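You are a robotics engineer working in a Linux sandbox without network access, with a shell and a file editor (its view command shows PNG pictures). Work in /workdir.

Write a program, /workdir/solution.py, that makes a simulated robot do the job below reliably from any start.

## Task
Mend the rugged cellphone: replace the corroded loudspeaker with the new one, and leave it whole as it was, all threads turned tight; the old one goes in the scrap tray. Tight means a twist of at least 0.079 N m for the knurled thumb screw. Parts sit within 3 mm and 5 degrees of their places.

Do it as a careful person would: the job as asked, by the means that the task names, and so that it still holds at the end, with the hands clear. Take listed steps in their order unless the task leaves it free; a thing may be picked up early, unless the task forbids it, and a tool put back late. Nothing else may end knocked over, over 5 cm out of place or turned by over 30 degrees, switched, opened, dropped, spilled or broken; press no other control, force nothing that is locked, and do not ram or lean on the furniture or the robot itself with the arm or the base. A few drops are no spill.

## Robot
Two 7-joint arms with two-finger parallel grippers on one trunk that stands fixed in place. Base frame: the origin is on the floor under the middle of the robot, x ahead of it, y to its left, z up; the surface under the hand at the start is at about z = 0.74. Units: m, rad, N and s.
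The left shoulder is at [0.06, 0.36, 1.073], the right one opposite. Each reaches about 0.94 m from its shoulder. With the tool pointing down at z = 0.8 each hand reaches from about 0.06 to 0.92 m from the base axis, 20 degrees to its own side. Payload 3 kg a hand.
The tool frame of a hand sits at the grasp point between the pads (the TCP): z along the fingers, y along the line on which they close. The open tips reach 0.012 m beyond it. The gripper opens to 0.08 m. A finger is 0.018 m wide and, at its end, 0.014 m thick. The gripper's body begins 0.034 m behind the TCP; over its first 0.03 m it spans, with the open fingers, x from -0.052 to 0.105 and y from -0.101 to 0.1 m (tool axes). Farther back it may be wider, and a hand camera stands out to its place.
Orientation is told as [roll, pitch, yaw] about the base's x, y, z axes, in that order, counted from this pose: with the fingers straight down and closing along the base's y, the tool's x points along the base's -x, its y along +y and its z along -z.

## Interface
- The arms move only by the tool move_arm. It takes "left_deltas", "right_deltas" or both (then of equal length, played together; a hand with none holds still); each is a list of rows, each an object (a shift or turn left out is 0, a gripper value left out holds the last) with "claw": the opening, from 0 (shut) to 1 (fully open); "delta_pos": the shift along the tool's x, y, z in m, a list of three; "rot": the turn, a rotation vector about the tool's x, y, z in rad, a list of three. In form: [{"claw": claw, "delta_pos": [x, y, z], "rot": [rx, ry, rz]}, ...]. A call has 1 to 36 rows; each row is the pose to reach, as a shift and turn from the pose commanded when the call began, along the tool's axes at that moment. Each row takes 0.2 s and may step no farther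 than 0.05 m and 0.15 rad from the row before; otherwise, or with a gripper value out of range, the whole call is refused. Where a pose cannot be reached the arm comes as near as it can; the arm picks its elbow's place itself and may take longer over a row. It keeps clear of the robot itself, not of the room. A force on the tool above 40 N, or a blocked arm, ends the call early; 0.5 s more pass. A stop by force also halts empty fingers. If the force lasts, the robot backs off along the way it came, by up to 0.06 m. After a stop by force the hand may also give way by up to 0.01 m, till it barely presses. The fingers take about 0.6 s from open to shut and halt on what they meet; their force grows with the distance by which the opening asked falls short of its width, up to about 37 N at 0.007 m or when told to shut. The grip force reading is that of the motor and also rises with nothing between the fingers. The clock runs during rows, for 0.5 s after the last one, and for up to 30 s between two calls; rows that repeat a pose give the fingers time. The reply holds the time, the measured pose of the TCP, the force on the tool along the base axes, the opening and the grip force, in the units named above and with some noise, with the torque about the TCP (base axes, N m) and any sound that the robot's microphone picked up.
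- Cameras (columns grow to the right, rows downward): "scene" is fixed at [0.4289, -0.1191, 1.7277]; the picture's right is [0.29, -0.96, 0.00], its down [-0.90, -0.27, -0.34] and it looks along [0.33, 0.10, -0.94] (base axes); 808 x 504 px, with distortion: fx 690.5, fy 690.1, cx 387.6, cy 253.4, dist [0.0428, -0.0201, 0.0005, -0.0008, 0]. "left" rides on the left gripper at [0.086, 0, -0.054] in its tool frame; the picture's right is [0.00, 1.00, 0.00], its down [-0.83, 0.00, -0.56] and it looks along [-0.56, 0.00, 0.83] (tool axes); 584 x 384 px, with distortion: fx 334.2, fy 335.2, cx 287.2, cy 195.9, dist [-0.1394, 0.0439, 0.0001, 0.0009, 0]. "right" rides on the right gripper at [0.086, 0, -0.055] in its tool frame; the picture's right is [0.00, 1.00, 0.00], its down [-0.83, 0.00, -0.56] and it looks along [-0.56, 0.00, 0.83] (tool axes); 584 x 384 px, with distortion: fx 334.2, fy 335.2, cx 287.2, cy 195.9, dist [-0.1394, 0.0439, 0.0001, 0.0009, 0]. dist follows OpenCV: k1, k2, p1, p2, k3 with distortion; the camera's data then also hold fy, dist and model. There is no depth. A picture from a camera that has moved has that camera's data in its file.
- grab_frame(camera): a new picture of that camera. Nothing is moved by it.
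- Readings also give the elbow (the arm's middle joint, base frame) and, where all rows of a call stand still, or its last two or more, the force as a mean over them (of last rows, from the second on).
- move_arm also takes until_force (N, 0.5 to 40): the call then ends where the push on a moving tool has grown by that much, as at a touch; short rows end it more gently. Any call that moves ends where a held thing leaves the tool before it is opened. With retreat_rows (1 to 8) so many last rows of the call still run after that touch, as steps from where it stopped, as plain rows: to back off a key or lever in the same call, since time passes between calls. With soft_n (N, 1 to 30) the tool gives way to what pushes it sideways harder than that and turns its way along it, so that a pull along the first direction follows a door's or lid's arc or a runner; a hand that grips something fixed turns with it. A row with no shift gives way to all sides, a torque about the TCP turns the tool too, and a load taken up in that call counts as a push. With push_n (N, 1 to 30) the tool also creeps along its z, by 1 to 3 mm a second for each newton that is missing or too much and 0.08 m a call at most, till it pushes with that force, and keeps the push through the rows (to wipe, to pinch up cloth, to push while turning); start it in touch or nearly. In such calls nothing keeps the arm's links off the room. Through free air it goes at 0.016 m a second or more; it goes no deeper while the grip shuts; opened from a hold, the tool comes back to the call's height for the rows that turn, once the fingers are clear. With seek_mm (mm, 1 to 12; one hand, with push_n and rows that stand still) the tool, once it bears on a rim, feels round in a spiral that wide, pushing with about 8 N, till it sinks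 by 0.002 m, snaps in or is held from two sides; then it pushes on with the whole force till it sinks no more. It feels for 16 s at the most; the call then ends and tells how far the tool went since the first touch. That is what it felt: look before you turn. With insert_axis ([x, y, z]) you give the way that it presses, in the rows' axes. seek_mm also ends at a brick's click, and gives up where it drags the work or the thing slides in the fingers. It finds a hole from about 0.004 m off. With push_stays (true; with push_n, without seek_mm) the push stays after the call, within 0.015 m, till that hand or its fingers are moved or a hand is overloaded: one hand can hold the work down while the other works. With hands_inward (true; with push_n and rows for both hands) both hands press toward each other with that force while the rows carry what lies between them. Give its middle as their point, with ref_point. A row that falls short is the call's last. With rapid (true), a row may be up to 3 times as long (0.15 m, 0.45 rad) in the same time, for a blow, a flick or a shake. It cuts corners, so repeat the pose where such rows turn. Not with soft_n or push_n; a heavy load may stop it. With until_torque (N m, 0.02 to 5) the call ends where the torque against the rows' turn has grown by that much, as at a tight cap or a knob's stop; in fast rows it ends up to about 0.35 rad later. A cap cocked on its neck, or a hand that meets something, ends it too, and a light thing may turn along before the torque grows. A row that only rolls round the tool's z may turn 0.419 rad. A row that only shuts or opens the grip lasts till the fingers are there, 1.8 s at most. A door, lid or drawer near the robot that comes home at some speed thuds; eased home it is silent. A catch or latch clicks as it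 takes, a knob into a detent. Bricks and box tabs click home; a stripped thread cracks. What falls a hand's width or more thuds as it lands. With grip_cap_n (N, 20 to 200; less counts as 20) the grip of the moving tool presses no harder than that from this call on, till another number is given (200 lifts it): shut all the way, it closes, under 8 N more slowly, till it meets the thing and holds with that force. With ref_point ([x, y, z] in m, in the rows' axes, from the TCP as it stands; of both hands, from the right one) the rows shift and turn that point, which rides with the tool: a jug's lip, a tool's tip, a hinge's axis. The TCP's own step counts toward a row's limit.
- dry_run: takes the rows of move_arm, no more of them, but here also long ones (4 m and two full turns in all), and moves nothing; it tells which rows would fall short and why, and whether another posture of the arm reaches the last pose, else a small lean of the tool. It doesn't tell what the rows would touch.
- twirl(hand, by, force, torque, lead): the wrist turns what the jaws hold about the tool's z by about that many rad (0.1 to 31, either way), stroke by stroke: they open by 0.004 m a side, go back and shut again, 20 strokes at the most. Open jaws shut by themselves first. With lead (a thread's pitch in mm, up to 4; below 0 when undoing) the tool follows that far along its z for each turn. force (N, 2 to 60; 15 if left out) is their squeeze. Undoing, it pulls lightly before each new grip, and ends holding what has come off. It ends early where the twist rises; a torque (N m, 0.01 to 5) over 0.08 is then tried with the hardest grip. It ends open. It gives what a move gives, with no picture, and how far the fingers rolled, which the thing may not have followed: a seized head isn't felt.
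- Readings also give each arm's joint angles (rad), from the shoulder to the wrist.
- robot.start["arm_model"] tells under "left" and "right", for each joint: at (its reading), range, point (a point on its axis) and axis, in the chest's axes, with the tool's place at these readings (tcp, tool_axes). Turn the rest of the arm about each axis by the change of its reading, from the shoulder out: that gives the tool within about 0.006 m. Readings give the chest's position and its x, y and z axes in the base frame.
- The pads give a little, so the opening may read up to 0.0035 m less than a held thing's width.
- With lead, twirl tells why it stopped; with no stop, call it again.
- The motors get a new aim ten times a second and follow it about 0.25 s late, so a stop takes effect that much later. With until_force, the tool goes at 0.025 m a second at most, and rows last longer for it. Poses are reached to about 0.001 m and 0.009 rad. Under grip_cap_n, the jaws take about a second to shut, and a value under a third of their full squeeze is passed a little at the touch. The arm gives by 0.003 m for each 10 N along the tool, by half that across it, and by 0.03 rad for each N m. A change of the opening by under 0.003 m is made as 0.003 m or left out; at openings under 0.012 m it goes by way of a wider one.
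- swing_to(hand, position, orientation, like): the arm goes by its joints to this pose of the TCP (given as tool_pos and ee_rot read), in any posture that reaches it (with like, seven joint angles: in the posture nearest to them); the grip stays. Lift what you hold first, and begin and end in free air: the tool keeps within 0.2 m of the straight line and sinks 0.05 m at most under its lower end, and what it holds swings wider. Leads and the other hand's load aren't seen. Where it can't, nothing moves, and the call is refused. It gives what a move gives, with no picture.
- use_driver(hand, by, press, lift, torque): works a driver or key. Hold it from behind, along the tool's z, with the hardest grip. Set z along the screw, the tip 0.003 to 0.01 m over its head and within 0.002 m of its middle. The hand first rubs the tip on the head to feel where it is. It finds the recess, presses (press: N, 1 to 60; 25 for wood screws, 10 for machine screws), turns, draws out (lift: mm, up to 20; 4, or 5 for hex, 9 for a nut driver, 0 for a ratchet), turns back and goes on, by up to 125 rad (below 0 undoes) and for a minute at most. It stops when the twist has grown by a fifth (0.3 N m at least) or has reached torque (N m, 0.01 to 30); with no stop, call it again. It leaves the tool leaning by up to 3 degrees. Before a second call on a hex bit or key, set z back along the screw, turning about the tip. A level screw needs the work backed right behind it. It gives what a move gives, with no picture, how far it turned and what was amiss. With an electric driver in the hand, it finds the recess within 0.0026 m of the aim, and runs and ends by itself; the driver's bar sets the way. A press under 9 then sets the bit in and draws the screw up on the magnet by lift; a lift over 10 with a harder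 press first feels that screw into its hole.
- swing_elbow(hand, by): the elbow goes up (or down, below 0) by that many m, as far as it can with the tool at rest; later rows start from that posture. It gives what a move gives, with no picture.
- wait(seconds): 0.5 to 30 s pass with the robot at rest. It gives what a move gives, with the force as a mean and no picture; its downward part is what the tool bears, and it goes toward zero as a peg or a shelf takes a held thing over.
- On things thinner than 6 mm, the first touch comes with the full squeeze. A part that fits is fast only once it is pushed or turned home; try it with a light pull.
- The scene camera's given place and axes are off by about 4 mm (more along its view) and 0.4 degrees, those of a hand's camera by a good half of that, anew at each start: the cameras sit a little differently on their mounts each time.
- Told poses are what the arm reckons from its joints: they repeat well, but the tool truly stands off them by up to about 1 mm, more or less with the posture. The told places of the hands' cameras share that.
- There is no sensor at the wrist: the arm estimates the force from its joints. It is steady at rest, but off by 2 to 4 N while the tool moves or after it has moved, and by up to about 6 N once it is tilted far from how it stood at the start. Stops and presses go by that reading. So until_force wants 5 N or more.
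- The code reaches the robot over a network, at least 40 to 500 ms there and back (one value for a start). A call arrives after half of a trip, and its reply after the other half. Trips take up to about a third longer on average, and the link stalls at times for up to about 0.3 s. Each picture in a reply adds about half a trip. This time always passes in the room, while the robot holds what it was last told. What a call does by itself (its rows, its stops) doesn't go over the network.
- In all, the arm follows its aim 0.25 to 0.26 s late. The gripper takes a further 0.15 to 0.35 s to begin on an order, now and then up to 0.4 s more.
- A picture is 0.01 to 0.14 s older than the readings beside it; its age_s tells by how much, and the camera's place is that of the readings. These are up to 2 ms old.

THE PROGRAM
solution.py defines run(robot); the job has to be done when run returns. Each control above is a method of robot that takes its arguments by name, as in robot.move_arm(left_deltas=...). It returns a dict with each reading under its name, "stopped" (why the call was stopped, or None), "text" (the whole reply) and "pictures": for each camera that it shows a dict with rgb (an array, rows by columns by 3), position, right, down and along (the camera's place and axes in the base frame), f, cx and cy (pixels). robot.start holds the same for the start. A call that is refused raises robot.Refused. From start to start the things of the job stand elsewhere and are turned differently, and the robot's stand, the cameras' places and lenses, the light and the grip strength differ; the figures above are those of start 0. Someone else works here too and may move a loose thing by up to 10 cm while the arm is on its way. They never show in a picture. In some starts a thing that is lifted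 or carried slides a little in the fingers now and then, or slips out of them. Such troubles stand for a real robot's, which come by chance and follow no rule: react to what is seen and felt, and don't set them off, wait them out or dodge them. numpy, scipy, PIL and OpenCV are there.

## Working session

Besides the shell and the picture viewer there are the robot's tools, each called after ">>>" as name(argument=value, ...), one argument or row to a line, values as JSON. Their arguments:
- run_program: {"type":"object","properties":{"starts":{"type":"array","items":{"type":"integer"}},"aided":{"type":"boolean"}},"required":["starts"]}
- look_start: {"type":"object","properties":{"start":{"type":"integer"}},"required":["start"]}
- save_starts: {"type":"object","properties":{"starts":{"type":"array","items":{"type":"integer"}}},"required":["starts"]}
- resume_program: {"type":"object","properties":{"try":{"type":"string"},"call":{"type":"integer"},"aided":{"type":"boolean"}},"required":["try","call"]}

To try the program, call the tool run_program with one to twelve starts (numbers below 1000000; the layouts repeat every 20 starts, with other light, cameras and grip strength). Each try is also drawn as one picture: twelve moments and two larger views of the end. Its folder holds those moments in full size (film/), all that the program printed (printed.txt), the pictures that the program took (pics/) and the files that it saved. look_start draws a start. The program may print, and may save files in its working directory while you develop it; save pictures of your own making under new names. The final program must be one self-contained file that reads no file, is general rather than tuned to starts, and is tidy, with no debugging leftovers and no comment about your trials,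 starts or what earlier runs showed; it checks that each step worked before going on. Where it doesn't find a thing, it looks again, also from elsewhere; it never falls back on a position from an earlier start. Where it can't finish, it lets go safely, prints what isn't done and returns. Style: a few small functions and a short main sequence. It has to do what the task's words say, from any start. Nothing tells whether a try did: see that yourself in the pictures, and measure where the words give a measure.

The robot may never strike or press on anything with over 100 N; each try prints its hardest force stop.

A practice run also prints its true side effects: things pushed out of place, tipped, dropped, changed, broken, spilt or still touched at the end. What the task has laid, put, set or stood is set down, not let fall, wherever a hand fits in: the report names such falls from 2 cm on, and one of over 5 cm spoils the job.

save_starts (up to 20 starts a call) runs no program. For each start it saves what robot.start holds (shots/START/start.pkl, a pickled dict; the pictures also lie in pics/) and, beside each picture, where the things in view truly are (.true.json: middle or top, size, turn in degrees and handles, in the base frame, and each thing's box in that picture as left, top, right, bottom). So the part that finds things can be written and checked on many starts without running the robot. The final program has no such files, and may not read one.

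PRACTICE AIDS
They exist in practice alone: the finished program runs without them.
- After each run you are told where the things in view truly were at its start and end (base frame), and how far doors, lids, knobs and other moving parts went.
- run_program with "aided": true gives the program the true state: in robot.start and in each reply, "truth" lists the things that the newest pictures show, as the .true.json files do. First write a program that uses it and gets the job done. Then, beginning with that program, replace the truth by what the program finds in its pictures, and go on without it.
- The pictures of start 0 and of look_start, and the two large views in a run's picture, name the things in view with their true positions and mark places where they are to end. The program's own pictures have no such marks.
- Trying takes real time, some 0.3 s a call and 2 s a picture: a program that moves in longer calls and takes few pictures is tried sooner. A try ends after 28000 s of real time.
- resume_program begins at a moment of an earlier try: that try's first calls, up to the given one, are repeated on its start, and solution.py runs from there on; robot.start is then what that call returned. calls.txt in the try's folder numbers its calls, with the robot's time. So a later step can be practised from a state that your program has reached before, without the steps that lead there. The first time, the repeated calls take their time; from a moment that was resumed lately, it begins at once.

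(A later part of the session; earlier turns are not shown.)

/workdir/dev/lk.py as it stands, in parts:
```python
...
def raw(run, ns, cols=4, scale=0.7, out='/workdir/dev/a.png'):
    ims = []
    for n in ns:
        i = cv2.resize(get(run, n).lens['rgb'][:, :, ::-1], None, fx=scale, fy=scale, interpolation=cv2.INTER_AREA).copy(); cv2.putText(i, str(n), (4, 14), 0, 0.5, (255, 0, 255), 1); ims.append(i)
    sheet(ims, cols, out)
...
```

```bash
cd /workdir/dev; sed -n 480,960p sol.py
```

```text
        self.move(goal, step=step, until_force=force)
        if self.stopped:
            self.aim = at_height(goal, self.at[2, 3])
        return self.at[2, 3] - goal[2, 3]

    def seek(self):
        self.play([self.aim] * 3, push_n=8, seek_mm=3)
        self.aim = self.at

    def rise(self):
        self.move(self.over(self.aim), step=0.006, until_force=20)
        if self.stopped:
            raise Stuck(f'the {self.side} hand is caught')

    def jaws(self, opening):
        self.load = None
        self.play([self.aim], opening)

    def twirl(self, screw, **options):
        """Sets the open jaws on a screw's head and turns it; gives the reply."""
        self.jaws(SCREW.width + 0.008)
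        self.move(pose(*screw[:2, 3], screw[2, 3] + SCREW.rise, numbers(self.at)[3]), step=0.002)
        reply = self.robot.twirl(hand=self.side, **options)
        self.read(reply)
        self.aim = self.at
        return reply

    def look(self, view):
        """Takes a picture from a pose. An elbow that has sagged is raised first, lest the shoulder wind up."""
        if abs(self.swivel) > 0.4:
            self.read(self.robot.swing_elbow(hand=self.side, by=0.2))
        self.move(view, None if self.load else 0.08, settle=2)
        return Look(self.robot.grab_frame(camera=self.side)['pictures'][self.side], self.at, self.mount)

    def view(self, at, height):
        """The pose at that height over a place from which the camera has it in sight."""
        back = min(0.0, 0.054 - 0.6 * height)
        return self.leaning(self.over(self.facing(level(at)) @ pose(back, 0, height)))

    def overview(self, at, height, yaw):
        """The pose that high over the table from which the camera looks outward at a place."""
        return self.leaning(pose(*at[:2, 3], TABLE + height, yaw) @ pose(0.054 - 0.6 * height))

    def retire(self):
        self.move(pose(0.45, self.sign * 0.4, TABLE + 0.26), 0.08)


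def calibrate(hand, shell):
    """Finds how the camera truly sits on the hand, from views of the shell from all sides."""
    easy = hand.easy_yaw(shell)
    views = [(1, 0.0, 0.16), (1, 0.07, 0.06), (1, -0.07, 0.06), (2, 0.0, 0.045), (0, 0.0, 0.045), (-1, 0.0, 0.08),
             (-2, 0.0, 0.045)]
    looks = [hand.look(hand.leaning(pose(*shell[:3, 3], easy + hand.sign * yaw) @ pose(0, aside, up)))
             for yaw, aside, up in views]
    found = search(looks[0], SHELL, shell, 0.03, 0.2)
    shell, step = at_height(found[0], shell[2, 3]) if found else shell, np.zeros(12)
    give = np.r_[FLAT, [0.01] * 3, [0.004] * 3]
    for pixels in (20, 12, 7, 4, 2, 2):
        model = SHELL.model if pixels < 5 else SHELL.model[SHELL.model[:, 0, 0] < 0.015]
        edges = [(look, look.edges(model, nudge(shell, step[:6]), pixels)) for look in looks]
        step = solve(lambda x: np.concatenate([
            look.misses(each, nudge(shell, x[:6]), look.hand @ nudge(hand.mount, x[6:])) for look, each in edges]),
            step, give, pixels)
        for look in looks:
            look.camera = look.hand @ nudge(hand.mount, step[6:])
    if np.median([look.match(SHELL, nudge(shell, step[:6])) for look in looks]) < 0.6:
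        raise Stuck(f'the pictures of the {hand.side} camera make no sense')
    hand.mount = nudge(hand.mount, step[6:])


def measure(hand, part, near):
    """The pose of a part that lies about like that, from two close looks; or None."""
    view = hand.view(near, 0.045)
    aside = hand.look(view @ pose(0, -np.copysign(0.04, view[0, 1]), 0.02))
    for shape in [shape for shape, pitch in shapes(part) if pitch == 0]:
        for at in search(aside, shape, near, 0.02, 0.3)[:1]:
            looks = [aside, hand.look(hand.view(at, 0.045))]
            at, match = fit(looks, shape, at, LOOSE)
            buried = at[2, 3] - part.height - 0.012 * tilt(at) < TABLE - 0.003
            if match > (0.8 if buried else part.least):
                top = near[2, 3] if abs(at[2, 3] - near[2, 3]) < (0.0015 if part.width else 0.003) else at[2, 3]
                return fit(looks, shape, at_height(level(at), top), FLAT, 4)[0] if tilt(at) < 0.05 else at
    return None


def on_head(part, at):
    return part.twin == ROUND and tilt(at) > np.pi - STEEP


def plainly(part, at, before):
    """Of the poses that look the same, the one that is turned as before, or, if overturned, that pitches forward."""
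    if on_head(part, at):
        return pose(*at[:3, 3], pitch=np.pi)
    if tilt(at) > STEEP:
        return at @ pose(yaw=np.pi) if numbers(at)[4] < 0 and part.twin <= np.pi else at
    turn = numbers(at)[3] - numbers(before)[3]
    return at @ pose(yaw=wrap(turn, part.twin) - turn)


def grasp(hand, part, grip, gap):
    """Sets the jaws round a part with that gap each side and shuts them; tells whether they hold it."""
    grip = at_height(grip, max(grip[2, 3], TABLE + TIPS + 0.0037 * tilt(grip)))
    hand.move(hand.over(grip @ pose(z=0.013)), part.width + 2 * gap, settle=1)
    if hand.lower(grip, 8) < max(0.002, TIPS - part.rise - 0.0035):
        hand.jaws(0.0)
    if abs(hand.width + 0.001 - part.width) < 0.002:
        return True
    let_go(hand, part, gap)
    return False


def let_go(hand, part, gap=GAP):
    hand.jaws(part.width + 2 * gap)
    hand.rise()


def way_out(hand, at):
    """The direction in which the most bare table lies beside a pose, within the hand's reach."""
    free = cv2.blur(np.float32(bare(hand.look(hand.overview(at, 0.25, 0.0)), at)), (11, 11))

    def room(way):
        cells = np.round(CELLS + np.outer(way, np.linspace(0.02, 0.08, 7)) / CELL).astype(int)
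        return free[tuple(cells)].mean() - 5 * hand.strain(pose(*0.05 * way) @ at)

    return max((np.array([np.cos(turn), np.sin(turn)]) for turn in np.pi * spaced(24)), key=room)


def drag(hand, part, at):
    """Draws a part clear with the shut fingers on its top; gives the pose that it should then have."""
    way = 0.045 * way_out(hand, at)
    top = pose(*place(at, np.array([0, 0, -0.004])), 0.0 if part.twin == ROUND else numbers(hand.facing(at))[3])
    hand.move(hand.over(hand.leaning(raised(top, 0.04))), 0.0, settle=3)
    hand.lower(at_height(hand.aim, TABLE + TIPS))
    hand.play([pose(*way * share) @ hand.aim for share in np.arange(1, 37) / 36], push_n=7, until_force=20)
    hand.aim = hand.at
    hand.rise()
    return pose(*(hand.at - top)[:2, 3]) @ at


def lift(hand, part, at):
    """Lifts the gripped part from its pose; gives its pose in the hand, which the jaws have centred."""
    x, _, z, yaw, pitch, _ = numbers(np.linalg.inv(hand.at) @ at)
    hand.load = part._replace(height=part.height + extent(part) * abs(np.sin(pitch)))
    hand.rise()
    return pose(x, 0, z, np.pi * round(yaw / np.pi), pitch)


def lay_down(hand):
    """Lowers the load till it or the fingers touch, and lets go."""
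    hand.lower(at_height(hand.aim, TABLE + TIPS))
    let_go(hand, hand.load)


def tumble(hand, part, at, spot):
    """Lays a gripped part that has overturned at a spot, as near upright as it can rest; gives its pose then."""
    grip = lift(hand, part, at)
    rests = [pitch for _, pitch in shapes(part) if pitch > 0 or part.twin != ROUND]
    rest = min(rests, key=lambda pitch: (pitch < tilt(grip) - STEEP - 0.1, pitch))
    goal = spot @ pose(z=0.01, yaw=hand.bearing(spot) - hand.sign * np.pi / 2, pitch=rest)
    hand.move(raised(hand.over(goal @ np.linalg.inv(grip)), 0.008), settle=2)
    lay_down(hand)
    return goal


def carry(hand, grip, goal):
    """Carries the part over its goal, a long one lengthwise lest it roll over in a fall.
    Gives its pose in the hand as it is then seen."""
    end = hand.over(hand.leaning(goal @ np.linalg.inv(grip)))
    if hand.load.width > SMALL and apart(hand.aim, end) > 0.03:
        for at in [pose(*each[:3, 3], heading(hand.aim, end)) for each in (hand.aim, end)]:
            hand.move(hand.leaning(at))
    look = hand.look(end)
    fits = [(*fit([look], hand.load, look.hand @ raised(grip, -slid), HELD, 12), slid)
            for slid in np.arange(0, TIPS - hand.load.rise, 0.004)]
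    at, match, _ = max(fits, key=lambda each: each[1] - 5 * each[2])
    return np.linalg.inv(look.hand) @ at if match > hand.load.least else grip


def put(hand, grip, goal, slack):
    """Lowers the held part to its goal, feeling for it if it lands on a rim; tells whether it got there."""
    down = hand.leaning(goal @ np.linalg.inv(grip))
    hand.move(at_height(down, hand.aim[2, 3] - 0.003))
    if hand.lower(raised(down, -0.005)) - 0.005 > slack:
        hand.seek()
    return abs(hand.at[2, 3] - down[2, 3]) < slack


def point(hand, grip, phone):
    """The held screw's pose in the hand, by its tip as seen against the bare table beside the phone,
    and whether the tip is plain to see there."""
    look = hand.look(hand.over(pose(phone[0, 3] - 0.02, phone[1, 3] + 0.13)))
    at, match = fit([look], TIP, look.hand @ grip, SIDEWAYS, 14)
    return np.linalg.inv(look.hand) @ at if match > TIP.least else grip, match > 0.85


def tap(hand, grip, goal, depth):
    """Lowers the held screw lightly toward its goal; gives how far it sinks, were that in a hole of this depth."""
    down = hand.leaning(goal @ np.linalg.inv(grip))
    if hand.stopped:
        hand.move(at_height(hand.aim, max(hand.aim[2, 3], down[2, 3] + depth) + 0.004))
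    hand.move(at_height(down, hand.aim[2, 3]))
    hand.lower(raised(down, depth + 0.001))
    return depth + 0.005 - hand.lower(raised(down, -0.005), step=0.001)


def insert(hand, grip, goal, depth):
    """Feels for a hole with the held screw; tells whether it went in, and gives its pose in the hand.
    The screw may have slid by as much as a shallow hole is deep, so there the rim is felt first."""
    rim = tap(hand, grip, goal @ pose(y=0.004), depth) if depth < 0.005 else 0.0
    for x, y in TAPS:
        if abs(rim) > 0.0015:
            break
        sunk = tap(hand, grip, goal @ pose(x, y), depth)
        if not hand.stopped or sunk - rim > 0.5 * depth:
            return bool(hand.stopped), grip
        rim = min(rim, sunk)
    return False, raised(grip, rim)


def undo(hand, at, tight):
    """Turns the gripped screw from its pose till it comes off its thread; gives its pose then."""
    left = 1.12 * (tight + THREAD - at[2, 3]) / MM / PITCH * 2 * np.pi
    for _ in range(14):
        left += hand.twirl(at_height(at, tight), by=-31, force=20, lead=-PITCH)['fingers rolled']
        if hand.width < SCREW.width + 0.003 and left < 0:
            hand.jaws(0.0)
            return pose(*at[:2, 3], tight + 0.0095, numbers(hand.at)[3])
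    raise Stuck('a thumb screw does not come off')


def stroke(hand):
    """Turns the screw on with the hardest grip, slowly lest the fingers slip; gives the twist that it bore."""
    hand.jaws(0.0)
    hand.play([hand.aim @ pose(yaw=-turn) for turn in np.linspace(0.01, 0.2, 20)])
    twist = hand.twist
    hand.jaws(SCREW.width + 0.008)
    return twist - hand.twist


def tighten(hand, at):
    """Turns a screw down to a pose and on till it is felt to be tight. One reading of the twist tells little."""
    for _ in range(8):
        if hand.twirl(raised(at, 0.003), by=31, force=15, lead=PITCH, torque=0.1)['stopped']:
            hand.move(pose(*at[:2, 3], at[2, 3] + SCREW.rise, hand.easy_yaw(at) + 1.4), settle=1)
            twists = [stroke(hand) for _ in range(14)]
            if np.median(twists[4:]) > TIGHT:
                return hand.rise()
    raise Stuck('a thumb screw does not get tight')


# ---------------------------------------------------------------- the job

# mark: the thing by which the place is found (None: the base); at: the part's pose on it;
# slack: in the depth felt; play and turn: in the pose seen
Seat = namedtuple('Seat', 'mark at slack play turn', defaults=(0.0015, 0.002, 0.05))


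class Bench:
    """The two hands, and where each thing was last seen."""

    def __init__(self, robot):
        self.hands = Hand(robot, 'left'), Hand(robot, 'right')
        self.hand, self.seen, self.phone, self.dragged = self.hands[1], {}, None, []

    def use(self, hand):
        if hand is not self.hand:
            self.hand.retire()
        self.hand = hand
        return hand

    def hand_for(self, *places):
        return self.use(min(self.hands, key=lambda hand: max(map(hand.strain, places))))

    def where(self, seat):
        return seat.at if seat.mark is None else self.seen[seat.mark.name] @ seat.at

    def sight(self, part, near):
        for height, yaw in product((0.33, 0.26), (0.0, 0.6, -0.6)):
            for at in search(self.hand.look(self.hand.overview(near, height, yaw)), part, near, height * 0.9):
                self.seen[part.name] = at_height(at, near[2, 3])
                return
        raise Stuck(f'the {part.name} is nowhere to be seen')

    def sightings(self, part, near):
        """Rough poses at which a part may lie, seen from higher up and several sides; the doubtful ones last."""
        far, doubtful = self.phone[0, 3], []
        others = {UPPER.name, LOWER.name, OLD.name, NEW.name} & set(self.seen) - {part.name}
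        for height, spread in ((0.13, 0.1), (0.2, 0.16), (0.33, 0.28)):
            middle = pose(min(near[0, 3], far), near[1, 3])
            looks = [self.hand.look(self.hand.overview(middle, height, yaw)) for yaw in (0.6, 0.0, -0.6)]
            tried = []
            for score, at in anyhow(looks, part, near, spread):
                if (len(tried) < 4 and at[0, 3] < far + 0.145 and at[2, 3] < TABLE + 0.07
                        and all(apart(at, self.seen[name]) > 0.012 for name in others)
                        and all(apart(at, other) > 0.008 or abs(tilt(at) - tilt(other)) > 0.3
                                for other in tried + self.dragged * int(score < 1.1))):
                    tried.append(at)
                    if tilt(at) < STEEP or score > 0.85:
                        yield at
                    else:
                        doubtful.append((score, at))
        if doubtful:
            yield max(doubtful, key=lambda each: each[0])[1]

    def find(self, part, lost=None):
        """Measures a part where it was last seen, or else looks for it round there or where it was lost."""
        near = self.seen[part.name] if lost is None else lost
        for guess in chain([near] if lost is None and tilt(near) < STEEP else [], self.sightings(part, near)):
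            guess = plainly(part, guess, self.seen[part.name])
            at = measure(self.hand, part, guess) if tilt(guess) < STEEP else guess
            if at is not None:
                self.seen[part.name] = plainly(part, at, guess)
                return self.seen[part.name]
        raise Stuck(f'the {part.name} is nowhere to be seen')

    def free_spot(self, near, room, hands):
        """The nearest place on this side of the phone that these hands reach, if possible with so much room."""
        far = self.phone[0, 3]
        for share, back in product((1.0, 0.7), (0.0, 0.15)):
            middle = pose(min(near[0, 3], far) - back, near[1, 3])
            look = self.hand.look(self.hand.overview(middle, 0.33 + back / 2, 0.0))
            for spot in free_spots(look, near, share * room):
                if spot[0, 3] <= far and all(hand.strain(spot) == 0 for hand in hands):
                    return spot
        raise Stuck('there is no room to lay a part down')

    def survey(self):
        """Finds the things from high up, and learns each camera on the closed phone."""
        left, right = self.hands
        self.use(left)
        self.sight(SHELL, pose(0.65, 0.15, TABLE + CLEAR, ALONG))
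        self.phone = self.seen[SHELL.name]
        calibrate(left, self.phone)
        self.phone = phone = self.find(SHELL)
        self.sight(STAND, pose(phone[0, 3], phone[1, 3] + 0.15, TABLE + STAND.height))
        calibrate(self.use(right), phone)
        for part in (TRAY, REST):
            self.sight(part, pose(phone[0, 3], phone[1, 3] - 0.2, TABLE + part.height, ALONG))
        for part, x, z in ((POSTS, 0, -2.5), (FRAME, 0, -10.6), (BATTERY, 0, -2.5), (POCKET, 27, -20), (OLD, 27, -13),
                           (UPPER, -55, 10), (LOWER, 55, 10)):
            self.seen[part.name] = phone @ pose(x * MM, 0, z * MM)
        self.seen[NEW.name] = pose(*self.seen[REST.name][:2, 3], TABLE + 0.019, ALONG)

    def take(self, part, seat=None):
        """Grips a part, found by its seat or by itself; gives its pose. One that is hemmed in is taken crosswise
        or drawn clear first, and one that has overturned is set right."""
        hand, spot, misses, self.dragged = self.hand, None, 0, []
        for attempt in range(2 * TRIES):
            at = self.find(seat.mark) @ seat.at if seat and attempt < 2 else self.find(part)
            crosswise = misses % 2 and part.width < SMALL and (tilt(at) < STEEP or on_head(part, at))
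            turn = pose(yaw=np.pi / 2 * crosswise)
            held = part._replace(width=min(part.width, 0.02)) if crosswise else part
            if spot is None and (tilt(at) > STEEP or held.width < part.width):
                spot = self.free_spot(at, 0.11, [hand])
            if tilt(at) < STEEP or part.width > SMALL:
                grip = hand.leaning(eased(hand.facing(at @ turn) @ pose(z=part.rise), 0.0 if misses % 2 else NOD))
            else:
                grip = level(at @ pose(z=-0.004)) @ pose(pitch=LEAN * (apart(at, spot) < 0.03)) @ pose(z=0.004)
            if not grasp(hand, held, grip, GAP / 2 if misses % 2 else GAP):
                misses += 1
                if misses % 2 == 0:
                    self.dragged.append(at)
                    self.seen[part.name] = drag(hand, part, at)
            elif spot is None or held.width == part.width and tilt(np.linalg.inv(grip) @ at) < 0.25:
                return at @ turn
            else:
                self.seen[part.name], misses = tumble(hand, held, at @ turn, spot) @ turn.T, 0
        raise Stuck(f'the {part.name} cannot be gripped')

    def set_down(self, part, at, seat):
        """Carries the gripped part from its pose into a seat, and lets go once it is felt to be in.
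        A screw that has come up askew from the table is laid back."""
        hand = self.hand
        grip = lift(hand, part, at)
        for attempt in range(4):
            if attempt:
                hand.rise()
                if seat.mark and part.width < SMALL:
                    self.find(seat.mark)
            goal = self.seen[part.name] = self.where(seat)
            if part.twin == ROUND:
                grip, straight = point(hand, grip, self.phone)
                if not straight and tilt(at) > STEEP:
                    self.seen[part.name] = at
                    hand.move(hand.over(at @ np.linalg.inv(grip)))
                    break
                seated, grip = insert(hand, grip, goal, seat.slack)
            else:
                grip = carry(hand, grip, goal)
                seated = put(hand, grip, goal, seat.slack)
            if seated:
                return let_go(hand, part)
        return lay_down(hand)

    def bring(self, part, seat, source=None):
        """Takes a part from where it lies and sets it into a seat."""
        hand = self.hand_for(self.seen[part.name], self.where(seat))
        if seat.mark:
            self.find(seat.mark)
        for attempt in range(TRIES):
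            try:
                at = self.take(part, None if attempt else source)
                tight = self.phone[2, 3] + 0.010
                if part.twin == ROUND and abs(at[2, 3] - tight) < 0.006:
                    at = undo(hand, at, tight)
                self.set_down(part, at, seat)
                at = self.find(part)
            except Slipped:
                let_go(hand, part)
                at = self.find(part, lost=hand.at)
            if seat.mark in (TRAY, STAND):
                self.find(seat.mark)
            miss = offset(self.where(seat), at)
            miss[5] = wrap(miss[5], part.twin)
            if np.linalg.norm(miss[:3]) < seat.play and np.linalg.norm(miss[3:]) < seat.turn:
                return
        raise Stuck(f'the {part.name} does not get to its place')

    def lay_aside(self, part, hands):
        self.hand_for(self.seen[part.name])
        spot = self.free_spot(self.phone, max(extent(part), part.width / 2 + 0.022) + 0.016, hands)
        yaw = heading(self.phone, spot) if part.width > SMALL else ALONG
        self.bring(part, Seat(None, spot @ pose(z=part.height, yaw=yaw), 0.003, 0.02, 0.5))

    def fit_speaker(self):
        if all(hand.strain(self.seen[NEW.name]) + hand.strain(self.seen[POCKET.name]) for hand in self.hands):
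            self.lay_aside(NEW, self.hands)
        self.bring(NEW, Seat(POCKET, pose(0.0003, 0, 0.007)))

    def screw_in(self, screw, socket, hole):
        self.bring(screw, hole, socket)
        home = self.seen[screw.name] = raised(self.take(screw, hole), -THREAD)
        tighten(self.hand, home)
        if abs(self.find(screw)[2, 3] - home[2, 3]) > 0.003:
            raise Stuck(f'the {screw.name} stands proud')


def plan(bench):
    """The steps of the job: what each one is, and the call that does it."""
    screws = [(screw, Seat(STAND, pose(0, 0.025 * way, 0.0205), 0.0085, 0.004, 0.3),
               Seat(SHELL, pose(-0.055 * way, 0, 0.0142, -ALONG), 0.0038, 0.0035, 0.3))
              for screw, way in ((UPPER, 1), (LOWER, -1))]
    stack = [(SHELL, Seat(POSTS, pose(z=0.0025))), (BATTERY, Seat(FRAME, pose(-0.001, 0, 0.008), play=0.0025)),
             (FRAME, Seat(POSTS, pose(z=-0.0081)))]
    return ([('find the things', bench.survey)]
            + [(f'take out the {screw.name}', bench.bring, screw, socket, hole._replace(at=raised(hole.at, -THREAD)))
               for screw, socket, hole in screws]
            + [(f'take off the {part.name}', bench.lay_aside, part, bench.hands[:1]) for part, _ in stack]
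            + [('scrap the old loudspeaker', bench.bring, OLD, Seat(TRAY, pose(z=-0.011), 0.005, 0.042, np.inf)),
               ('fit the new loudspeaker', bench.fit_speaker)]
            + [(f'put back the {part.name}', bench.bring, part, seat) for part, seat in reversed(stack)]
            + [(f'turn the {screw.name} tight', bench.screw_in, screw, *seats) for screw, *seats in screws])


def run(robot):
    bench = Bench(robot)
    steps = plan(bench)
    troubles = Stuck, Slipped, robot.Refused
    try:
        while steps:
            _, step, *arguments = steps[0]
            step(*arguments)
            steps.pop(0)
    except troubles as trouble:
        print(f'Stopped, as {trouble}. Not done:', '; '.join(step[0] for step in steps))
    try:
        if bench.hand.load:
            lay_down(bench.hand)
        bench.hand.rise()
        bench.hand.retire()
    except troubles as trouble:
        print(f'The hands may not be clear, as {trouble}.')
```

```bash
cd /workdir/dev; cat f.sh; cat lk.py; cat res.py; cat hook.py; ls ../runs | tail -15; ls ../runs/063_start156 | head -20
```

```text
f () 
{ 
    awk -v a=$2 -v b=$3 '$1>=a && $1<=b' ../runs/$1/log.txt | grep -v "fit FLAT" | sed "s/'until_force'/uf/; s/thumb screw//; s/array//g; s/  */ /g; s/ Tz [^ ]*//" | cut -c1-${4:-190}
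}
g () 
{ 
    awk -v a=$2 -v b=$3 '$1>=a && $1<=b' ../runs/$1/log.txt | grep -E "anyhow|LOOSE|grasp|drag|push_n|STOP|DROP|tumble" | sed -E "s/array//g; s/ +/ /g; s/ J \[[^]]*\]//; s/ Tz [^ ]*//; s/step \[[^]]*\]//; s/corroded loudspeaker/OLD/; s/'until_force'/uf/; s/, \([0-9.]+, \(\[[^]]*\]\)\)//" | cut -c1-${4:-170}
}
import sys; sys.path.insert(0, '/workdir/dev')
import pickle, importlib, sol
from sol import *
np.set_printoptions(suppress=True, linewidth=250, precision=2, floatmode='fixed')
def show(m): n = numbers(m); return np.r_[n[:3] * 1000, np.degrees(n[3:])]
def small(s): return np.r_[s[:3] * 1000, np.degrees(s[3:])]
def get(run, n):
    d = pickle.load(open(f'/workdir/runs/{run}/L{n:03d}.pkl', 'rb')); p = dict(d['pic']); p['rgb'] = cv2.imdecode(p['rgb'], 1)
    l = Look(p, d['hand'], d['mount']); l.d = d; l.n = n; return l
def fits(run): return pickle.load(open(f'/workdir/runs/{run}/fits.pkl', 'rb'))
def draw(l, part=None, at=None, size=420, gamma=0.8):
    im = l.lens['rgb']
    if part is None: c = np.array([292, 192.]); half = 292
    else:
        uv = l.pixels(place(at, l.outline(part.model, at)[:, 0])); c = (uv.max(0) + uv.min(0)) / 2; half = max((uv.max(0) - uv.min(0)).max() * 0.6, 35)
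    k = size / 2 / half
    out = cv2.warpAffine(((im / 255.) ** gamma * 255).astype(np.uint8), np.array([[k, 0, size / 2 - k * c[0]], [0, k, size / 2 - k * c[1]]]), (size, size), flags=cv2.INTER_CUBIC)[:, :, ::-1].copy()
    if part is not None:
        for p in (uv - c) * k + size / 2: cv2.circle(out, (int(p[0] * 8), int(p[1] * 8)), 10, (255, 0, 255), -1, cv2.LINE_AA, 3)
        for p in (l.edges(part.model, at, 2)[1] - c) * k + size / 2: cv2.circle(out, (int(p[0] * 8), int(p[1] * 8)), 8, (0, 255, 0), -1, cv2.LINE_AA, 3)
    cv2.putText(out, str(l.n), (4, 14), 0, 0.5, (255, 0, 255), 1)
    return out
def sheet(ims, cols, out='/workdir/dev/a.png'):
    ims = list(ims)
    while len(ims) % cols: ims.append(0 * ims[0])
    cv2.imwrite(out, np.vstack([np.hstack(ims[i:i + cols]) for i in range(0, len(ims), cols)]))
def raw(run, ns, cols=4, scale=0.7, out='/workdir/dev/a.png'):
    ims = []
    for n in ns:
        i = cv2.resize(get(run, n).lens['rgb'][:, :, ::-1], None, fx=scale, fy=scale, interpolation=cv2.INTER_AREA).copy(); cv2.putText(i, str(n), (4, 14), 0, 0.5, (255, 0, 255), 1); ims.append(i)
    sheet(ims, cols, out)
if __name__ == '__main__': raw(sys.argv[1], [int(a) for a in sys.argv[2:]])
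def old(run, tag, mount):
    d = pickle.load(open(f'/workdir/runs/{run}/{tag}.pkl', 'rb')); t = np.eye(4); t[:3, :3] = d['R']; t[:3, 3] = d['p']
    l = Look(d['pic'], t @ FLIP, mount); l.n = run[:3] + tag; l.d = d; return l
"""res.py RUN STEP [LAST] [extra.py]: make solution.py for resume_program"""
import sys, pickle, base64
run, k = sys.argv[1], sys.argv[2]
raw = open(f'/workdir/runs/{run}/state{k}.pkl', 'rb').read(); st = pickle.loads(raw)
s0 = pickle.load(open('/workdir/shots/0/start.pkl', 'rb'))
start = dict(arm_model=s0['arm_model'], pictures={h: {k: v for k, v in s0['pictures'][h].items() if k != 'rgb'} for h in ('left', 'right')})
out = open('/workdir/dev/sol.py').read() + open('/workdir/dev/hook.py').read()
out += f"\nRESUME = {base64.b64encode(raw)!r}\nSTART = {base64.b64encode(pickle.dumps(start))!r}\n"
for a in sys.argv[3:]: out += open(a).read() if a.endswith('.py') else f'LAST = {a}\n'
open('/workdir/solution.py', 'w').write(out); print('resume', run, 'call', st['calls'])


# ======================================================================== development hook
import pickle, time, json, os, traceback
np.set_printoptions(suppress=True, linewidth=250, precision=1, floatmode='fixed')
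LOG = open('log.txt', 'w')
DEV = dict(calls=0, looks=0, truth=None, t=0, bench=None)
def log(*a): print(f"{DEV['calls']:4d} {DEV['t']:7.1f}", *a, file=LOG, flush=True)
def show(m): n = numbers(m); return np.r_[n[:3] * 1000, np.degrees(n[3:])]
def small(s): return np.r_[s[:3] * 1000, np.degrees(s[3:])]
KEYS = {'rear shell': 'shell', 'battery': 'battery', 'inner frame': 'frame', 'new loudspeaker': 'new loud', 'corroded loudspeaker': 'corroded',
        'open phone': 'rugged', 'speaker pocket': 'rugged', 'screw stand': 'screw stand', 'scrap tray': 'scrap tray', 'spare part rest': 'part rest'}
def true_of(part, near):
    T = [t for t in DEV['truth'] or [] if KEYS.get(part.name, 'thumb') in t['name'] and 'centre' in t]
    if not T: return None
    t = min(T, key=lambda t: np.linalg.norm(np.array(t['centre'][:2]) - near[:2, 3]))
    return [round(v * 1000) for v in t['centre']] + [t['yaw'], t['tilt']]
START = None; TRUTHS = []
class Spy:
    def __init__(s, robot): s.robot, s.start, s.Refused = robot, {**(pickle.loads(__import__('base64').b64decode(START)) if START else {}), **{k: v for k, v in robot.start.items() if not (START and k == 'pictures')}}, robot.Refused
    def __getattr__(s, name):
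        def call(**kw):
            r = getattr(s.robot, name)(**kw); DEV['calls'] += 1
            if r.get('truth'): DEV['truth'] = r['truth']['things'] if isinstance(r['truth'], dict) else r['truth']
            if r.get('truth'): TRUTHS.append((DEV['calls'], r.get('time_s'), DEV['truth']))
            if name == 'grab_frame': return r
            DEV['t'] = r['time_s']
            h = kw.get('hand') or ('left' if 'right_deltas' not in kw else 'right')
            rows = kw.get(h + '_deltas', [])
            extra = [l[:150] for l in r['text'].split('\n') if not l.startswith(('left_', 'right_', 'chest', 'time_s', 'left joints', 'right joints')) and 'by as much as was asked' not in l and not (l.startswith('stops so far') and not r['stopped'])]
            log('   ', name[:5], h[0], len(rows), {k: v for k, v in kw.items() if 'deltas' not in k and k != 'hand'} or '', np.r_[np.array(r[h + '_tool_pos']) * 1000, np.degrees(r[h + '_ee_rot'][::-1])],
                'J', np.round(np.degrees(r[h + '_joint angles'])).astype(int)[[0, 1, 2, 4, 6]], 'F', np.array(r[h + '_force']), 'Tz', r[h + '_torque'][2], 'w', r[h + '_width'], 'g', r[h + '_grasp_force'], 'STOP' if r['stopped'] else '', extra or '')
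            return r
        return call
_look = Hand.look
def look_(self, view):
    l = _look(self, view); DEV['looks'] += 1; l.n = DEV['looks']
    p = dict(l.lens); p['rgb'] = cv2.imencode('.png', p['rgb'])[1]
    pickle.dump(dict(pic=p, hand=l.hand, mount=self.mount, truth=DEV['truth'], side=self.side, load=self.load and self.load.name), open(f'L{l.n:03d}.pkl', 'wb'))
    return l
Hand.look = look_
_fit = fit
def fit(looks, part, guess, give, reach=8):
    at, match = _fit(looks, part, guess, give, reach)
    if len(looks) == 2 or give is HELD and match > 0.5 or give is SIDEWAYS:
        kind = 'HELD' if give is HELD or give is SIDEWAYS else 'FLAT' if give is FLAT else 'LOOSE'
        log('  fit', kind, part.name, [l.n for l in looks], show(at), round(float(match), 2), 'step', small(offset(guess, at)), 'true', true_of(part, at))
        DEV.setdefault('fits', []).append(dict(kind=kind, part=part.name, looks=[l.n for l in looks], at=at, match=match, guess=guess))
        pickle.dump(DEV['fits'], open('fits.pkl', 'wb'))
    return at, match
_calibrate = calibrate
def calibrate(hand, shell):
    m = hand.mount; _calibrate(hand, shell); log('calibrated', hand.side, small(offset(m, hand.mount)))
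_put = put
def put(hand, grip, goal, slack):
    part = hand.load; log('put', part.name, 'grip', show(grip), 'goal', show(goal)); r = _put(hand, grip, goal, slack)
    log('put done', r, 'dz', round((hand.at @ grip)[2, 3] * 1000 - goal[2, 3] * 1000, 1), 'true', true_of(part, goal)); return r
_insert = insert
def insert(hand, grip, goal, depth):
    c = DEV['calls']; log('insert grip', show(grip), 'goal', show(goal)); r = _insert(hand, grip, goal, depth)
    log('put done', r[0], 'dz', round((hand.at @ grip)[2, 3] * 1000 - goal[2, 3] * 1000, 1), 'taps', round((DEV['calls'] - c) / 4), 'true', true_of(SCREW, goal)); return r
_stroke = stroke
def stroke(hand):
    r = _stroke(hand); log('twist', round(r, 2), true_of(SCREW, hand.at)); return r
_sight = Bench.sight
def sight(self, part, near):
    _sight(self, part, near); log('sighted', part.name, show(self.seen[part.name]), 'true', true_of(part, self.seen[part.name]))
Bench.sight = sight
_anyhow = anyhow
def anyhow(looks, part, near, spread):
    r = _anyhow(looks, part, near, spread); log('anyhow', part.name, [l.n for l in looks], [(round(float(q), 2), show(a)) for q, a in r[:2]], 'true', true_of(part, near)); return r
_grasp = grasp
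def grasp(hand, part, grip, gap):
    r = _grasp(hand, part, grip, gap); log('grasp', 'ok' if r else 'NOGRIP', part.name, show(grip), 'true', true_of(part, grip)); return r
_drag = drag
def drag(hand, part, at):
    r = _drag(hand, part, at); log('drag', show(at), show(r), 'true', true_of(part, at)); return r
_tumble = tumble
def tumble(hand, part, at, spot):
    r = _tumble(hand, part, at, spot); log('tumbled', part.name, show(at), '->', show(r)); return r
RESUME = None; LAST = None; LOST = None
_plan = plan
def plan(bench):
    DEV['bench'] = bench; steps = list(enumerate(_plan(bench)))
    if RESUME:
        import base64; st = pickle.loads(base64.b64decode(RESUME))
        bench.seen = st['seen']; bench.phone = st['phone']; steps = steps[st['step']:]; DEV['calls'] = st['calls']
        for h, m, a in zip(bench.hands, st['mounts'], st['aims']):
            h.mount, h.aim = m, h.at if LOST else a
            if h.side == st['working']: bench.hand = h
        if LOST: bench.seen[LOST[0]] = pose(LOST[1] / 1000, LOST[2] / 1000, 0.75, ALONG)
    def wrapped(k, text, f, args):
        def go():
            log('=== step', k, text); DEV['step'] = k
            pickle.dump(dict(step=k, calls=DEV['calls'], seen=bench.seen, mounts=[h.mount for h in bench.hands], aims=[h.aim for h in bench.hands], working=bench.hand.side, phone=bench.phone), open(f"state{k}.pkl", 'wb'))
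            f(*args)
        return text, go
    return [wrapped(k, s[0], s[1], s[2:]) for k, s in steps if LAST is None or k <= LAST]
_run = run
def run(robot):
    t0 = time.process_time(); rng = np.random.default_rng(int(abs(robot.start['left_tool_pos'][0] * 1e4 + robot.start['pictures']['scene']['f'] * 1e3)) if 'scene' in robot.start.get('pictures', {}) else 1)
    for k in RANDOM: DROPS[k] = rng.uniform(0.1, 0.9)
    try: _run(Spy(robot))
    except Exception:
        log(traceback.format_exc()); print(traceback.format_exc()[-600:])
    pickle.dump(TRUTHS, open('truths.pkl', 'wb'))
    log('end; cpu', time.process_time() - t0); print('calls', DEV['calls'], 'looks', DEV['looks'], 't', DEV['t'])

# fault injection: DROPS[step] = share of the first long carry at which the jaws open
DROPS = {}; RANDOM = []
_play = Hand.play
def play(self, path, opening=None, **options):
    if self.load and DEV.get('step') in DROPS and apart(self.aim, path[-1]) > 0.06 and not options:
        share = DROPS.pop(DEV['step']); k = int(len(path) * share); path = path[:k + 4]
        steps = [offset(self.aim @ FLIP, at @ FLIP).tolist() for at in path]
        rows = [dict(delta_pos=s[:3], rot=s[3:]) for s in steps]; rows[min(k, len(rows) - 1)]['claw'] = min(1, (self.load.width + 0.012) / 0.08)
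        self.read(self.robot.move_arm(**{self.side + '_deltas': rows})); self.aim = path[-1]
        part, self.load = self.load, None; self.play([self.aim] * 5); DEV['dropped'] = part
        log('DROPPED', part.name, 'hand', show(self.at), 'true', true_of(part, self.at))
        raise Slipped
    return _play(self, path, opening, **options)
Hand.play = play
060_start128
061_start130
062_start152
063_start156
063_start157
063_start158
063_start159
063_start160
063_start161
063_start162
063_start163
063_start164
063_start165
063_start166
063_start167
L001.pkl
L002.pkl
L003.pkl
L004.pkl
L005.pkl
L006.pkl
L007.pkl
L008.pkl
L009.pkl
L010.pkl
L011.pkl
L012.pkl
L013.pkl
L014.pkl
L015.pkl
L016.pkl
L017.pkl
L018.pkl
L019.pkl
L020.pkl
```

```bash
cd /workdir/dev; . ./f.sh; f 063_start156 246 285
```

```text
 246 739.4 fit LOOSE new loudspeaker [72, 73] [658.6 32.7 768.4 -89.8 0.2 -0.2] 1.0 step [ 0.0 -0.0 0.1 -0.2 0.2 0.2] true None
 246 739.4 === step 8 put back the inner frame
 247 743.7 move_ r 14 [ 450.3 -399.8 999.9 0.0 0.1 -0.3] J [ 13 -23 -19 -10 2] F [ 1.9 2.5 -2.0] w 0.0798 g 0.0 
 248 745.2 swing l 0 {'by': 0.2} [448.7 399.5 999.1 0.1 -0.2 -0.2] J [ 8 -22 -14 -7 -1] F [-2.5 0.0 -1.3] w 0.0798 g 0.1 ['left hand out of reach, approached as far as the arm can: row 1']
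 249 748.9 move_ l 16 [617.7 59.3 844.1 -89.9 -0.3 0.1] J [ 24 32 4 -3 -60] F [-0.5 1.5 -1.4] w 0.0798 g 0.1 
 251 750.5 move_ l 4 [658.1 60.2 823.7 -89.8 -0.3 0.1] J [ 23 40 4 -3 -61] F [-2.1 -0.4 -0.8] w 0.0798 g 0.0 
 252 750.5 fit LOOSE open phone [74, 75] [658.4 59.6 778.4 -89.8 0.1 0.3] 1.0 step [-0.1 -0.0 0.1 0.3 0.1 0.1] true None
 253 753.2 move_ l 10 [523.4 125.7 827.8 -41.3 0.2 0.3] J [ 32 20 -5 3 -17] F [-2.4 2.4 -1.3] w 0.0798 g 0.1 
 255 754.7 move_ l 4 [549.6 156.4 807.6 -41.4 -0.2 -0.2] J [ 28 24 -5 5 -23] F [ 0.3 2.4 -0.7] w 0.0798 g 0.0 
 256 754.7 fit LOOSE inner frame [76, 77] [549.8 156.0 742.0 -41.3 -0.1 -0.3] 0.94 step [ 0.0 -0.0 0.2 -0.3 -0.1 -0.0] true None
 257 756.4 move_ l 2 [549.6 156.4 807.6 -41.4 -0.2 -0.2] J [ 28 24 -5 5 -22] F [ 0.2 2.3 -0.7] w 0.0608 g 0.1 
 258 761.9 move_ l 25 {uf: 8} [549.9 155.4 758.5 -41.3 0.1 0.2] J [ 27 32 -4 5 -22] F [0.3 1.0 0.2] w 0.0608 g 0.0 
 259 763.1 move_ l 3 {uf: 8} [549.6 155.7 752.2 -41.3 0.1 0.1] J [ 27 33 -4 6 -23] F [ 0.2 1.4 -0.5] w 0.0608 g 0.1 
 260 764.8 move_ l 1 [549.5 155.6 752.2 -41.3 0.1 0.1] J [ 27 32 -4 6 -23] F [ 0.1 1.2 -1.3] w 0.0458 g 32.6 
 260 764.8 grasp ok inner frame [549.8 156.0 752.0 -41.3 -0.0 -0.0] true None
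 261 767.1 move_ l 8 {uf: 20} [549.5 155.7 795.9 -41.3 0.1 0.1] J [ 28 26 -4 4 -22] F [ 0.0 2.5 -1.3] w 0.0458 g 32.7 
 262 767.9 move_ l 1 [549.5 155.6 795.7 -41.3 0.1 0.1] J [ 28 26 -4 5 -22] F [ 0.0 2.5 -1.3] w 0.0458 g 33.1 
 263 772.2 move_ l 19 [658.6 59.2 794.9 -41.4 0.2 0.1] J [ 31 43 -5 5 -18] F [ 0.5 3.7 -2.6] w 0.0458 g 32.8 
 264 775.4 move_ l 13 [659.1 59.4 794.6 -89.8 0.2 0.0] J [ 22 43 5 -6 -60] F [-0.2 1.2 -2.2] w 0.0458 g 33.2 
 265 775.4 fit HELD inner frame [78] [659.2 59.7 785.0 -89.6 -1.3 0.1] 0.88 step [-0.2 0.1 0.6 0.1 -1.3 0.2] true None
 265 775.4 put inner frame grip [-0.3 0.1 -9.6 0.2 -1.5 0.0] goal [658.3 59.6 770.4 -89.9 0.0 0.0]
 266 776.3 move_ l 1 [657.8 58.8 791.6 -89.8 1.7 0.0] J [ 23 44 4 -6 -58] F [ 1.6 1.5 -2.5] w 0.0458 g 33.2 
 267 778.4 move_ l 9 {uf: 6} [658.0 58.9 781.6 -89.8 1.6 0.1] J [ 23 45 4 -7 -58] F [0.2 0.4 0.2] w 0.0458 g 33.1 STOP 
 268 790.5 move_ l 3 {'push_n': 8, 'seek_mm': 3} [658.5 57.3 781.9 -90.9 1.7 0.2] J [ 23 45 5 -8 -59] F [ 1.2 1.4 -0.1] w 0.0259 g 0.2 STOP ['the left tool went since the first touch: [0.000
 269 792.7 move_ l 1 [658.6 58.2 781.5 -90.7 2.0 0.1] J [ 23 45 4 -8 -59] F [0.4 1.9 1.1] w 0.0614 g 0.1 
 270 794.3 move_ l 5 {uf: 20} [657.9 58.3 804.6 -91.2 1.6 0.4] J [ 23 42 5 -8 -59] F [ 0.1 1.0 -1.0] w 0.0614 g 0.1 
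 271 799.1 move_ l 21 [637.6 46.3 867.8 34.2 0.2 -0.4] J [ 45 35 -18 15 54] F [ 0.9 1.2 -1.6] w 0.08 g 0.0 
 273 801.1 move_ l 7 [633.7 58.2 870.2 0.0 0.2 0.2] J [ 39 32 -12 9 22] F [-0.9 0.8 0.4] w 0.08 g 0.1 
 275 803.4 move_ l 8 [637.8 71.7 870.1 -34.2 0.1 0.3] J [ 32 31 -6 4 -10] F [ 0.5 1.2 -1.9] w 0.08 g 0.1 
 276 803.4 anyhow inner frame [79, 80, 81] [] true None
 277 828.8 move_ l 12 [603.5 20.8 940.3 34.4 0.1 0.1] J [ 47 25 -16 9 61] F [-1.6 1.0 -1.7] w 0.08 g 0.0 
 279 831.0 move_ l 8 [591.9 58.3 939.6 0.1 -0.1 0.0] J [ 40 20 -11 5 26] F [-2.0 0.8 -0.4] w 0.08 g 0.0 
 281 833.3 move_ l 8 [603.3 95.8 939.7 -34.4 -0.1 -0.1] J [ 35 19 -10 4 -11] F [-1.0 2.0 1.7] w 0.08 g 0.0 
 282 833.3 anyhow inner frame [82, 83, 84] [] true None
 283 863.6 move_ l 13 [ 538.7 -22.5 1070.1 34.2 0.1 -0.1] J [ 49 11 -12 3 71] F [ 0.1 1.6 -3.1] w 0.08 g 0.1 
 285 865.6 move_ l 7 [ 513.7 58.3 1070.1 0.1 -0.2 0.1] J [ 45 0 -12 0 34] F [-0.7 1.9 -0.8] w 0.08 g 0.1 
```

```bash
cd /workdir/dev; awk '$1==268' ../runs/063_start156/log.txt; grep -n "^ *268\b" ../runs/063_start156/calls.txt | cut -c1-600; export OMP_NUM_THREADS=1; python3 - <<'E'
from lk import *
raw('063_start156',[75,77,78,79,80,81],3,0.85)
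E
grep -h -E "put inner frame|put done" ../runs/0{44,52,56,63}_start*/log.txt | grep -A1 "put inner frame" | grep -v "^--" | paste - - | grep "77[01]\.[0-9] " | awk '{$1="";$2="";print}' | cut -c1-170
```

```text
 268   790.5     move_ l 3 {'push_n': 8, 'seek_mm': 3} [658.5  57.3 781.9 -90.9   1.7   0.2] J [ 23  45   5  -8 -59] F [ 1.2  1.4 -0.1] Tz 0.16 w 0.0259 g 0.2 STOP ['the left tool went since the first touch: [0.0001, -0.0013, 0.0014]', 'stops so far: 1, the hardest at 40 N', 'stopped in row 3 (left hand): the force on the tool passed its limit at 40 N (the readings are from after the stop); the commanded pose is now the mea']
268:268 790.5 s move_arm
  put inner frame grip [ -0.1 0.2 -10.4 0.2 -0.2 0.0] goal [658.1 59.5 770.4 -90.1 0.0 0.0] 289 918.2 put done True dz 0.0 true None
  put inner frame grip [ -0.1 -0.1 -10.4 -0.1 -0.1 0.0] goal [607.4 109.8 770.4 -89.9 0.0 0.0] 282 795.1 put done True dz 0.0 true None
  put inner frame grip [ -0.0 0.0 -10.8 -0.2 -0.1 -0.0] goal [607.6 59.3 770.4 -90.0 0.0 -0.0] 271 776.8 put done True dz -0.4 true None
  put inner frame grip [ 0.1 0.0 -11.1 -0.1 -0.1 0.0] goal [657.7 209.8 770.4 -90.0 0.0 0.0] 267 893.8 put done True dz -0.3 true None
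  put inner frame grip [ 0.3 0.2 -9.9 0.1 -0.9 0.0] goal [658.2 59.4 770.4 -90.1 0.0 -0.0] 270 783.4 put done True dz 0.4 true None
  put inner frame grip [ -1.2 -0.1 -10.1 0.2 -0.3 -0.0] goal [707.7 159.9 770.4 -89.7 0.0 0.0] 314 972.8 put done True dz 0.3 true None
  put inner frame grip [ -0.7 -0.1 -10.7 -0.1 -0.2 0.0] goal [608.4 59.8 770.4 -89.9 -0.0 0.0] 266 877.1 put done True dz -0.1 true None
  put inner frame grip [ 0.1 -0.1 -10.7 -0.2 0.0 -0.1] goal [708.3 9.2 770.4 -89.9 -0.0 -0.0] 270 889.2 put done True dz -0.2 true None
  put inner frame grip [-0.3 -0.1 -9.7 0.2 -1.3 0.0] goal [657.9 109.2 770.4 -90.1 0.0 -0.0] 270 797.4 put done True dz 0.5 true None
  put inner frame grip [ 0.2 0.2 -10.0 -0.1 -0.4 -0.0] goal [558.0 9.1 770.4 -90.1 0.0 0.0] 272 842.0 put done True dz 0.1 true None
  put inner frame grip [ -0.2 0.1 -10.5 0.1 0.2 0.1] goal [608.7 159.7 770.4 -89.9 -0.0 -0.0] 271 797.8 put done True dz -0.1 true None
  put inner frame grip [ -0.4 0.0 -10.7 0.1 -0.2 0.0] goal [608.3 109.9 770.4 -90.1 0.0 -0.0] 266 822.4 put done True dz 0.2 true None
  put inner frame grip [ -0.7 0.0 -10.5 -0.0 -0.1 0.0] goal [658.5 60.2 770.4 -90.1 0.0 0.0] 267 864.5 put done True dz -0.5 true None
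  put inner frame grip [ -0.2 0.1 -10.9 -0.0 -0.5 -0.0] goal [607.9 109.8 770.4 -90.4 0.0 -0.0] 268 791.6 put done True dz -0.3 true None
  put inner frame grip [ 0.3 -0.1 -10.7 -0.3 0.1 0.0] goal [558.2 110.0 770.4 -89.9 0.0 -0.0] 274 869.9 put done True dz -0.2 true None
  put inner frame grip [ -0.2 0.0 -10.5 -0.2 -0.4 0.0] goal [609.0 60.5 770.4 -89.9 0.0 -0.0] 264 840.3 put done True dz -0.1 true None
  put inner frame grip [ -0.2 0.1 -10.8 0.0 -0.5 0.0] goal [608.3 59.5 770.4 -90.0 0.0 -0.0] 268 802.2 put done True dz -0.1 true None
  put inner frame grip [ -0.3 0.1 -10.2 0.0 -0.3 0.0] goal [609.1 110.6 770.4 -89.9 0.0 -0.0] 272 877.5 put done True dz 0.0 true None
  put inner frame grip [ 0.6 0.0 -10.1 -0.2 -0.5 -0.0] goal [758.1 59.5 770.4 -89.8 -0.0 -0.0] 307 915.4 put done True dz 0.0 true None
  put inner frame grip [ -0.3 -0.1 -10.3 -0.2 -0.4 -0.0] goal [658.6 59.0 770.4 -89.9 0.0 -0.0] 268 845.5 put done True dz -0.2 true None
  put inner frame grip [ -0.7 -0.3 -10.3 -0.0 -0.0 0.0] goal [607.4 108.4 770.4 -89.9 -0.0 -0.0] 275 782.0 put done True dz 0.1 true None
  put inner frame grip [ -0.4 0.2 -10.5 -0.2 -0.3 -0.0] goal [608.6 59.5 770.4 -90.0 -0.0 0.0] 266 820.8 put done True dz 0.1 true None
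  put inner frame grip [ -0.2 -0.0 -10.4 -0.4 -0.1 0.0] goal [658.1 208.5 770.4 -90.2 0.0 0.0] 266 834.2 put done True dz -0.7 true None
  put inner frame grip [-0.3 0.1 -9.6 0.2 -1.5 0.0] goal [658.3 59.6 770.4 -89.9 0.0 0.0] 78 328.7 put done True dz 0.0 taps 1 true None
  put inner frame grip [ -0.7 -0.0 -10.5 0.1 -0.3 0.0] goal [608.1 110.2 770.4 -89.7 0.0 0.0] 268 822.0 put done True dz -0.2 true None
  put inner frame grip [-0.1 -0.1 -9.5 -0.3 0.2 -0.0] goal [708.2 160.9 770.4 -89.8 0.0 0.0] 306 1017.5 put done True dz -0.1 true None
  put inner frame grip [ -0.0 -0.0 -10.3 -0.0 -0.5 0.0] goal [608.2 60.0 770.4 -90.0 0.0 -0.0] 261 813.8 put done True dz 0.2 true None
  put inner frame grip [ -0.6 0.1 -10.9 -0.2 -0.3 0.0] goal [708.8 9.8 770.4 -89.9 0.0 -0.0] 262 779.9 put done True dz -0.3 true None
  put inner frame grip [ -0.4 -0.1 -10.5 -0.3 -0.3 -0.0] goal [658.2 109.3 770.4 -90.0 0.0 0.0] 268 856.0 put done True dz 0.1 true None
  put inner frame grip [ -0.2 0.3 -10.4 0.4 -0.5 -0.0] goal [558.0 9.4 770.4 -90.0 0.0 -0.0] 336 883.4 put done True dz 0.1 true None
  put inner frame grip [ 0.4 0.1 -10.6 -0.1 -0.2 0.0] goal [607.5 160.4 770.4 -90.0 0.0 0.0] 276 787.0 put done True dz 0.3 true None
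  put inner frame grip [ -0.3 -0.1 -10.8 -0.1 0.0 0.0] goal [607.7 109.4 770.4 -90.1 0.0 0.0] 267 799.4 put done True dz -0.2 true None
  put inner frame grip [ 0.4 -0.1 -11.0 -0.1 -0.4 -0.0] goal [657.8 59.8 770.4 -90.0 0.0 -0.0] 274 817.3 put done True dz -0.3 true None
  put inner frame grip [-0.0 0.1 -9.7 0.1 -0.2 0.0] goal [608.3 109.7 770.4 -90.1 0.0 -0.0] 262 809.5 put done True dz 0.3 true None
  put inner frame grip [ -0.1 -0.2 -10.1 0.4 -0.2 -0.0] goal [558.2 109.8 770.4 -89.9 -0.0 0.0] 269 802.9 put done True dz -0.0 true Nonegrep: ../runs/044_start*/log.txt: No such file or directory
```

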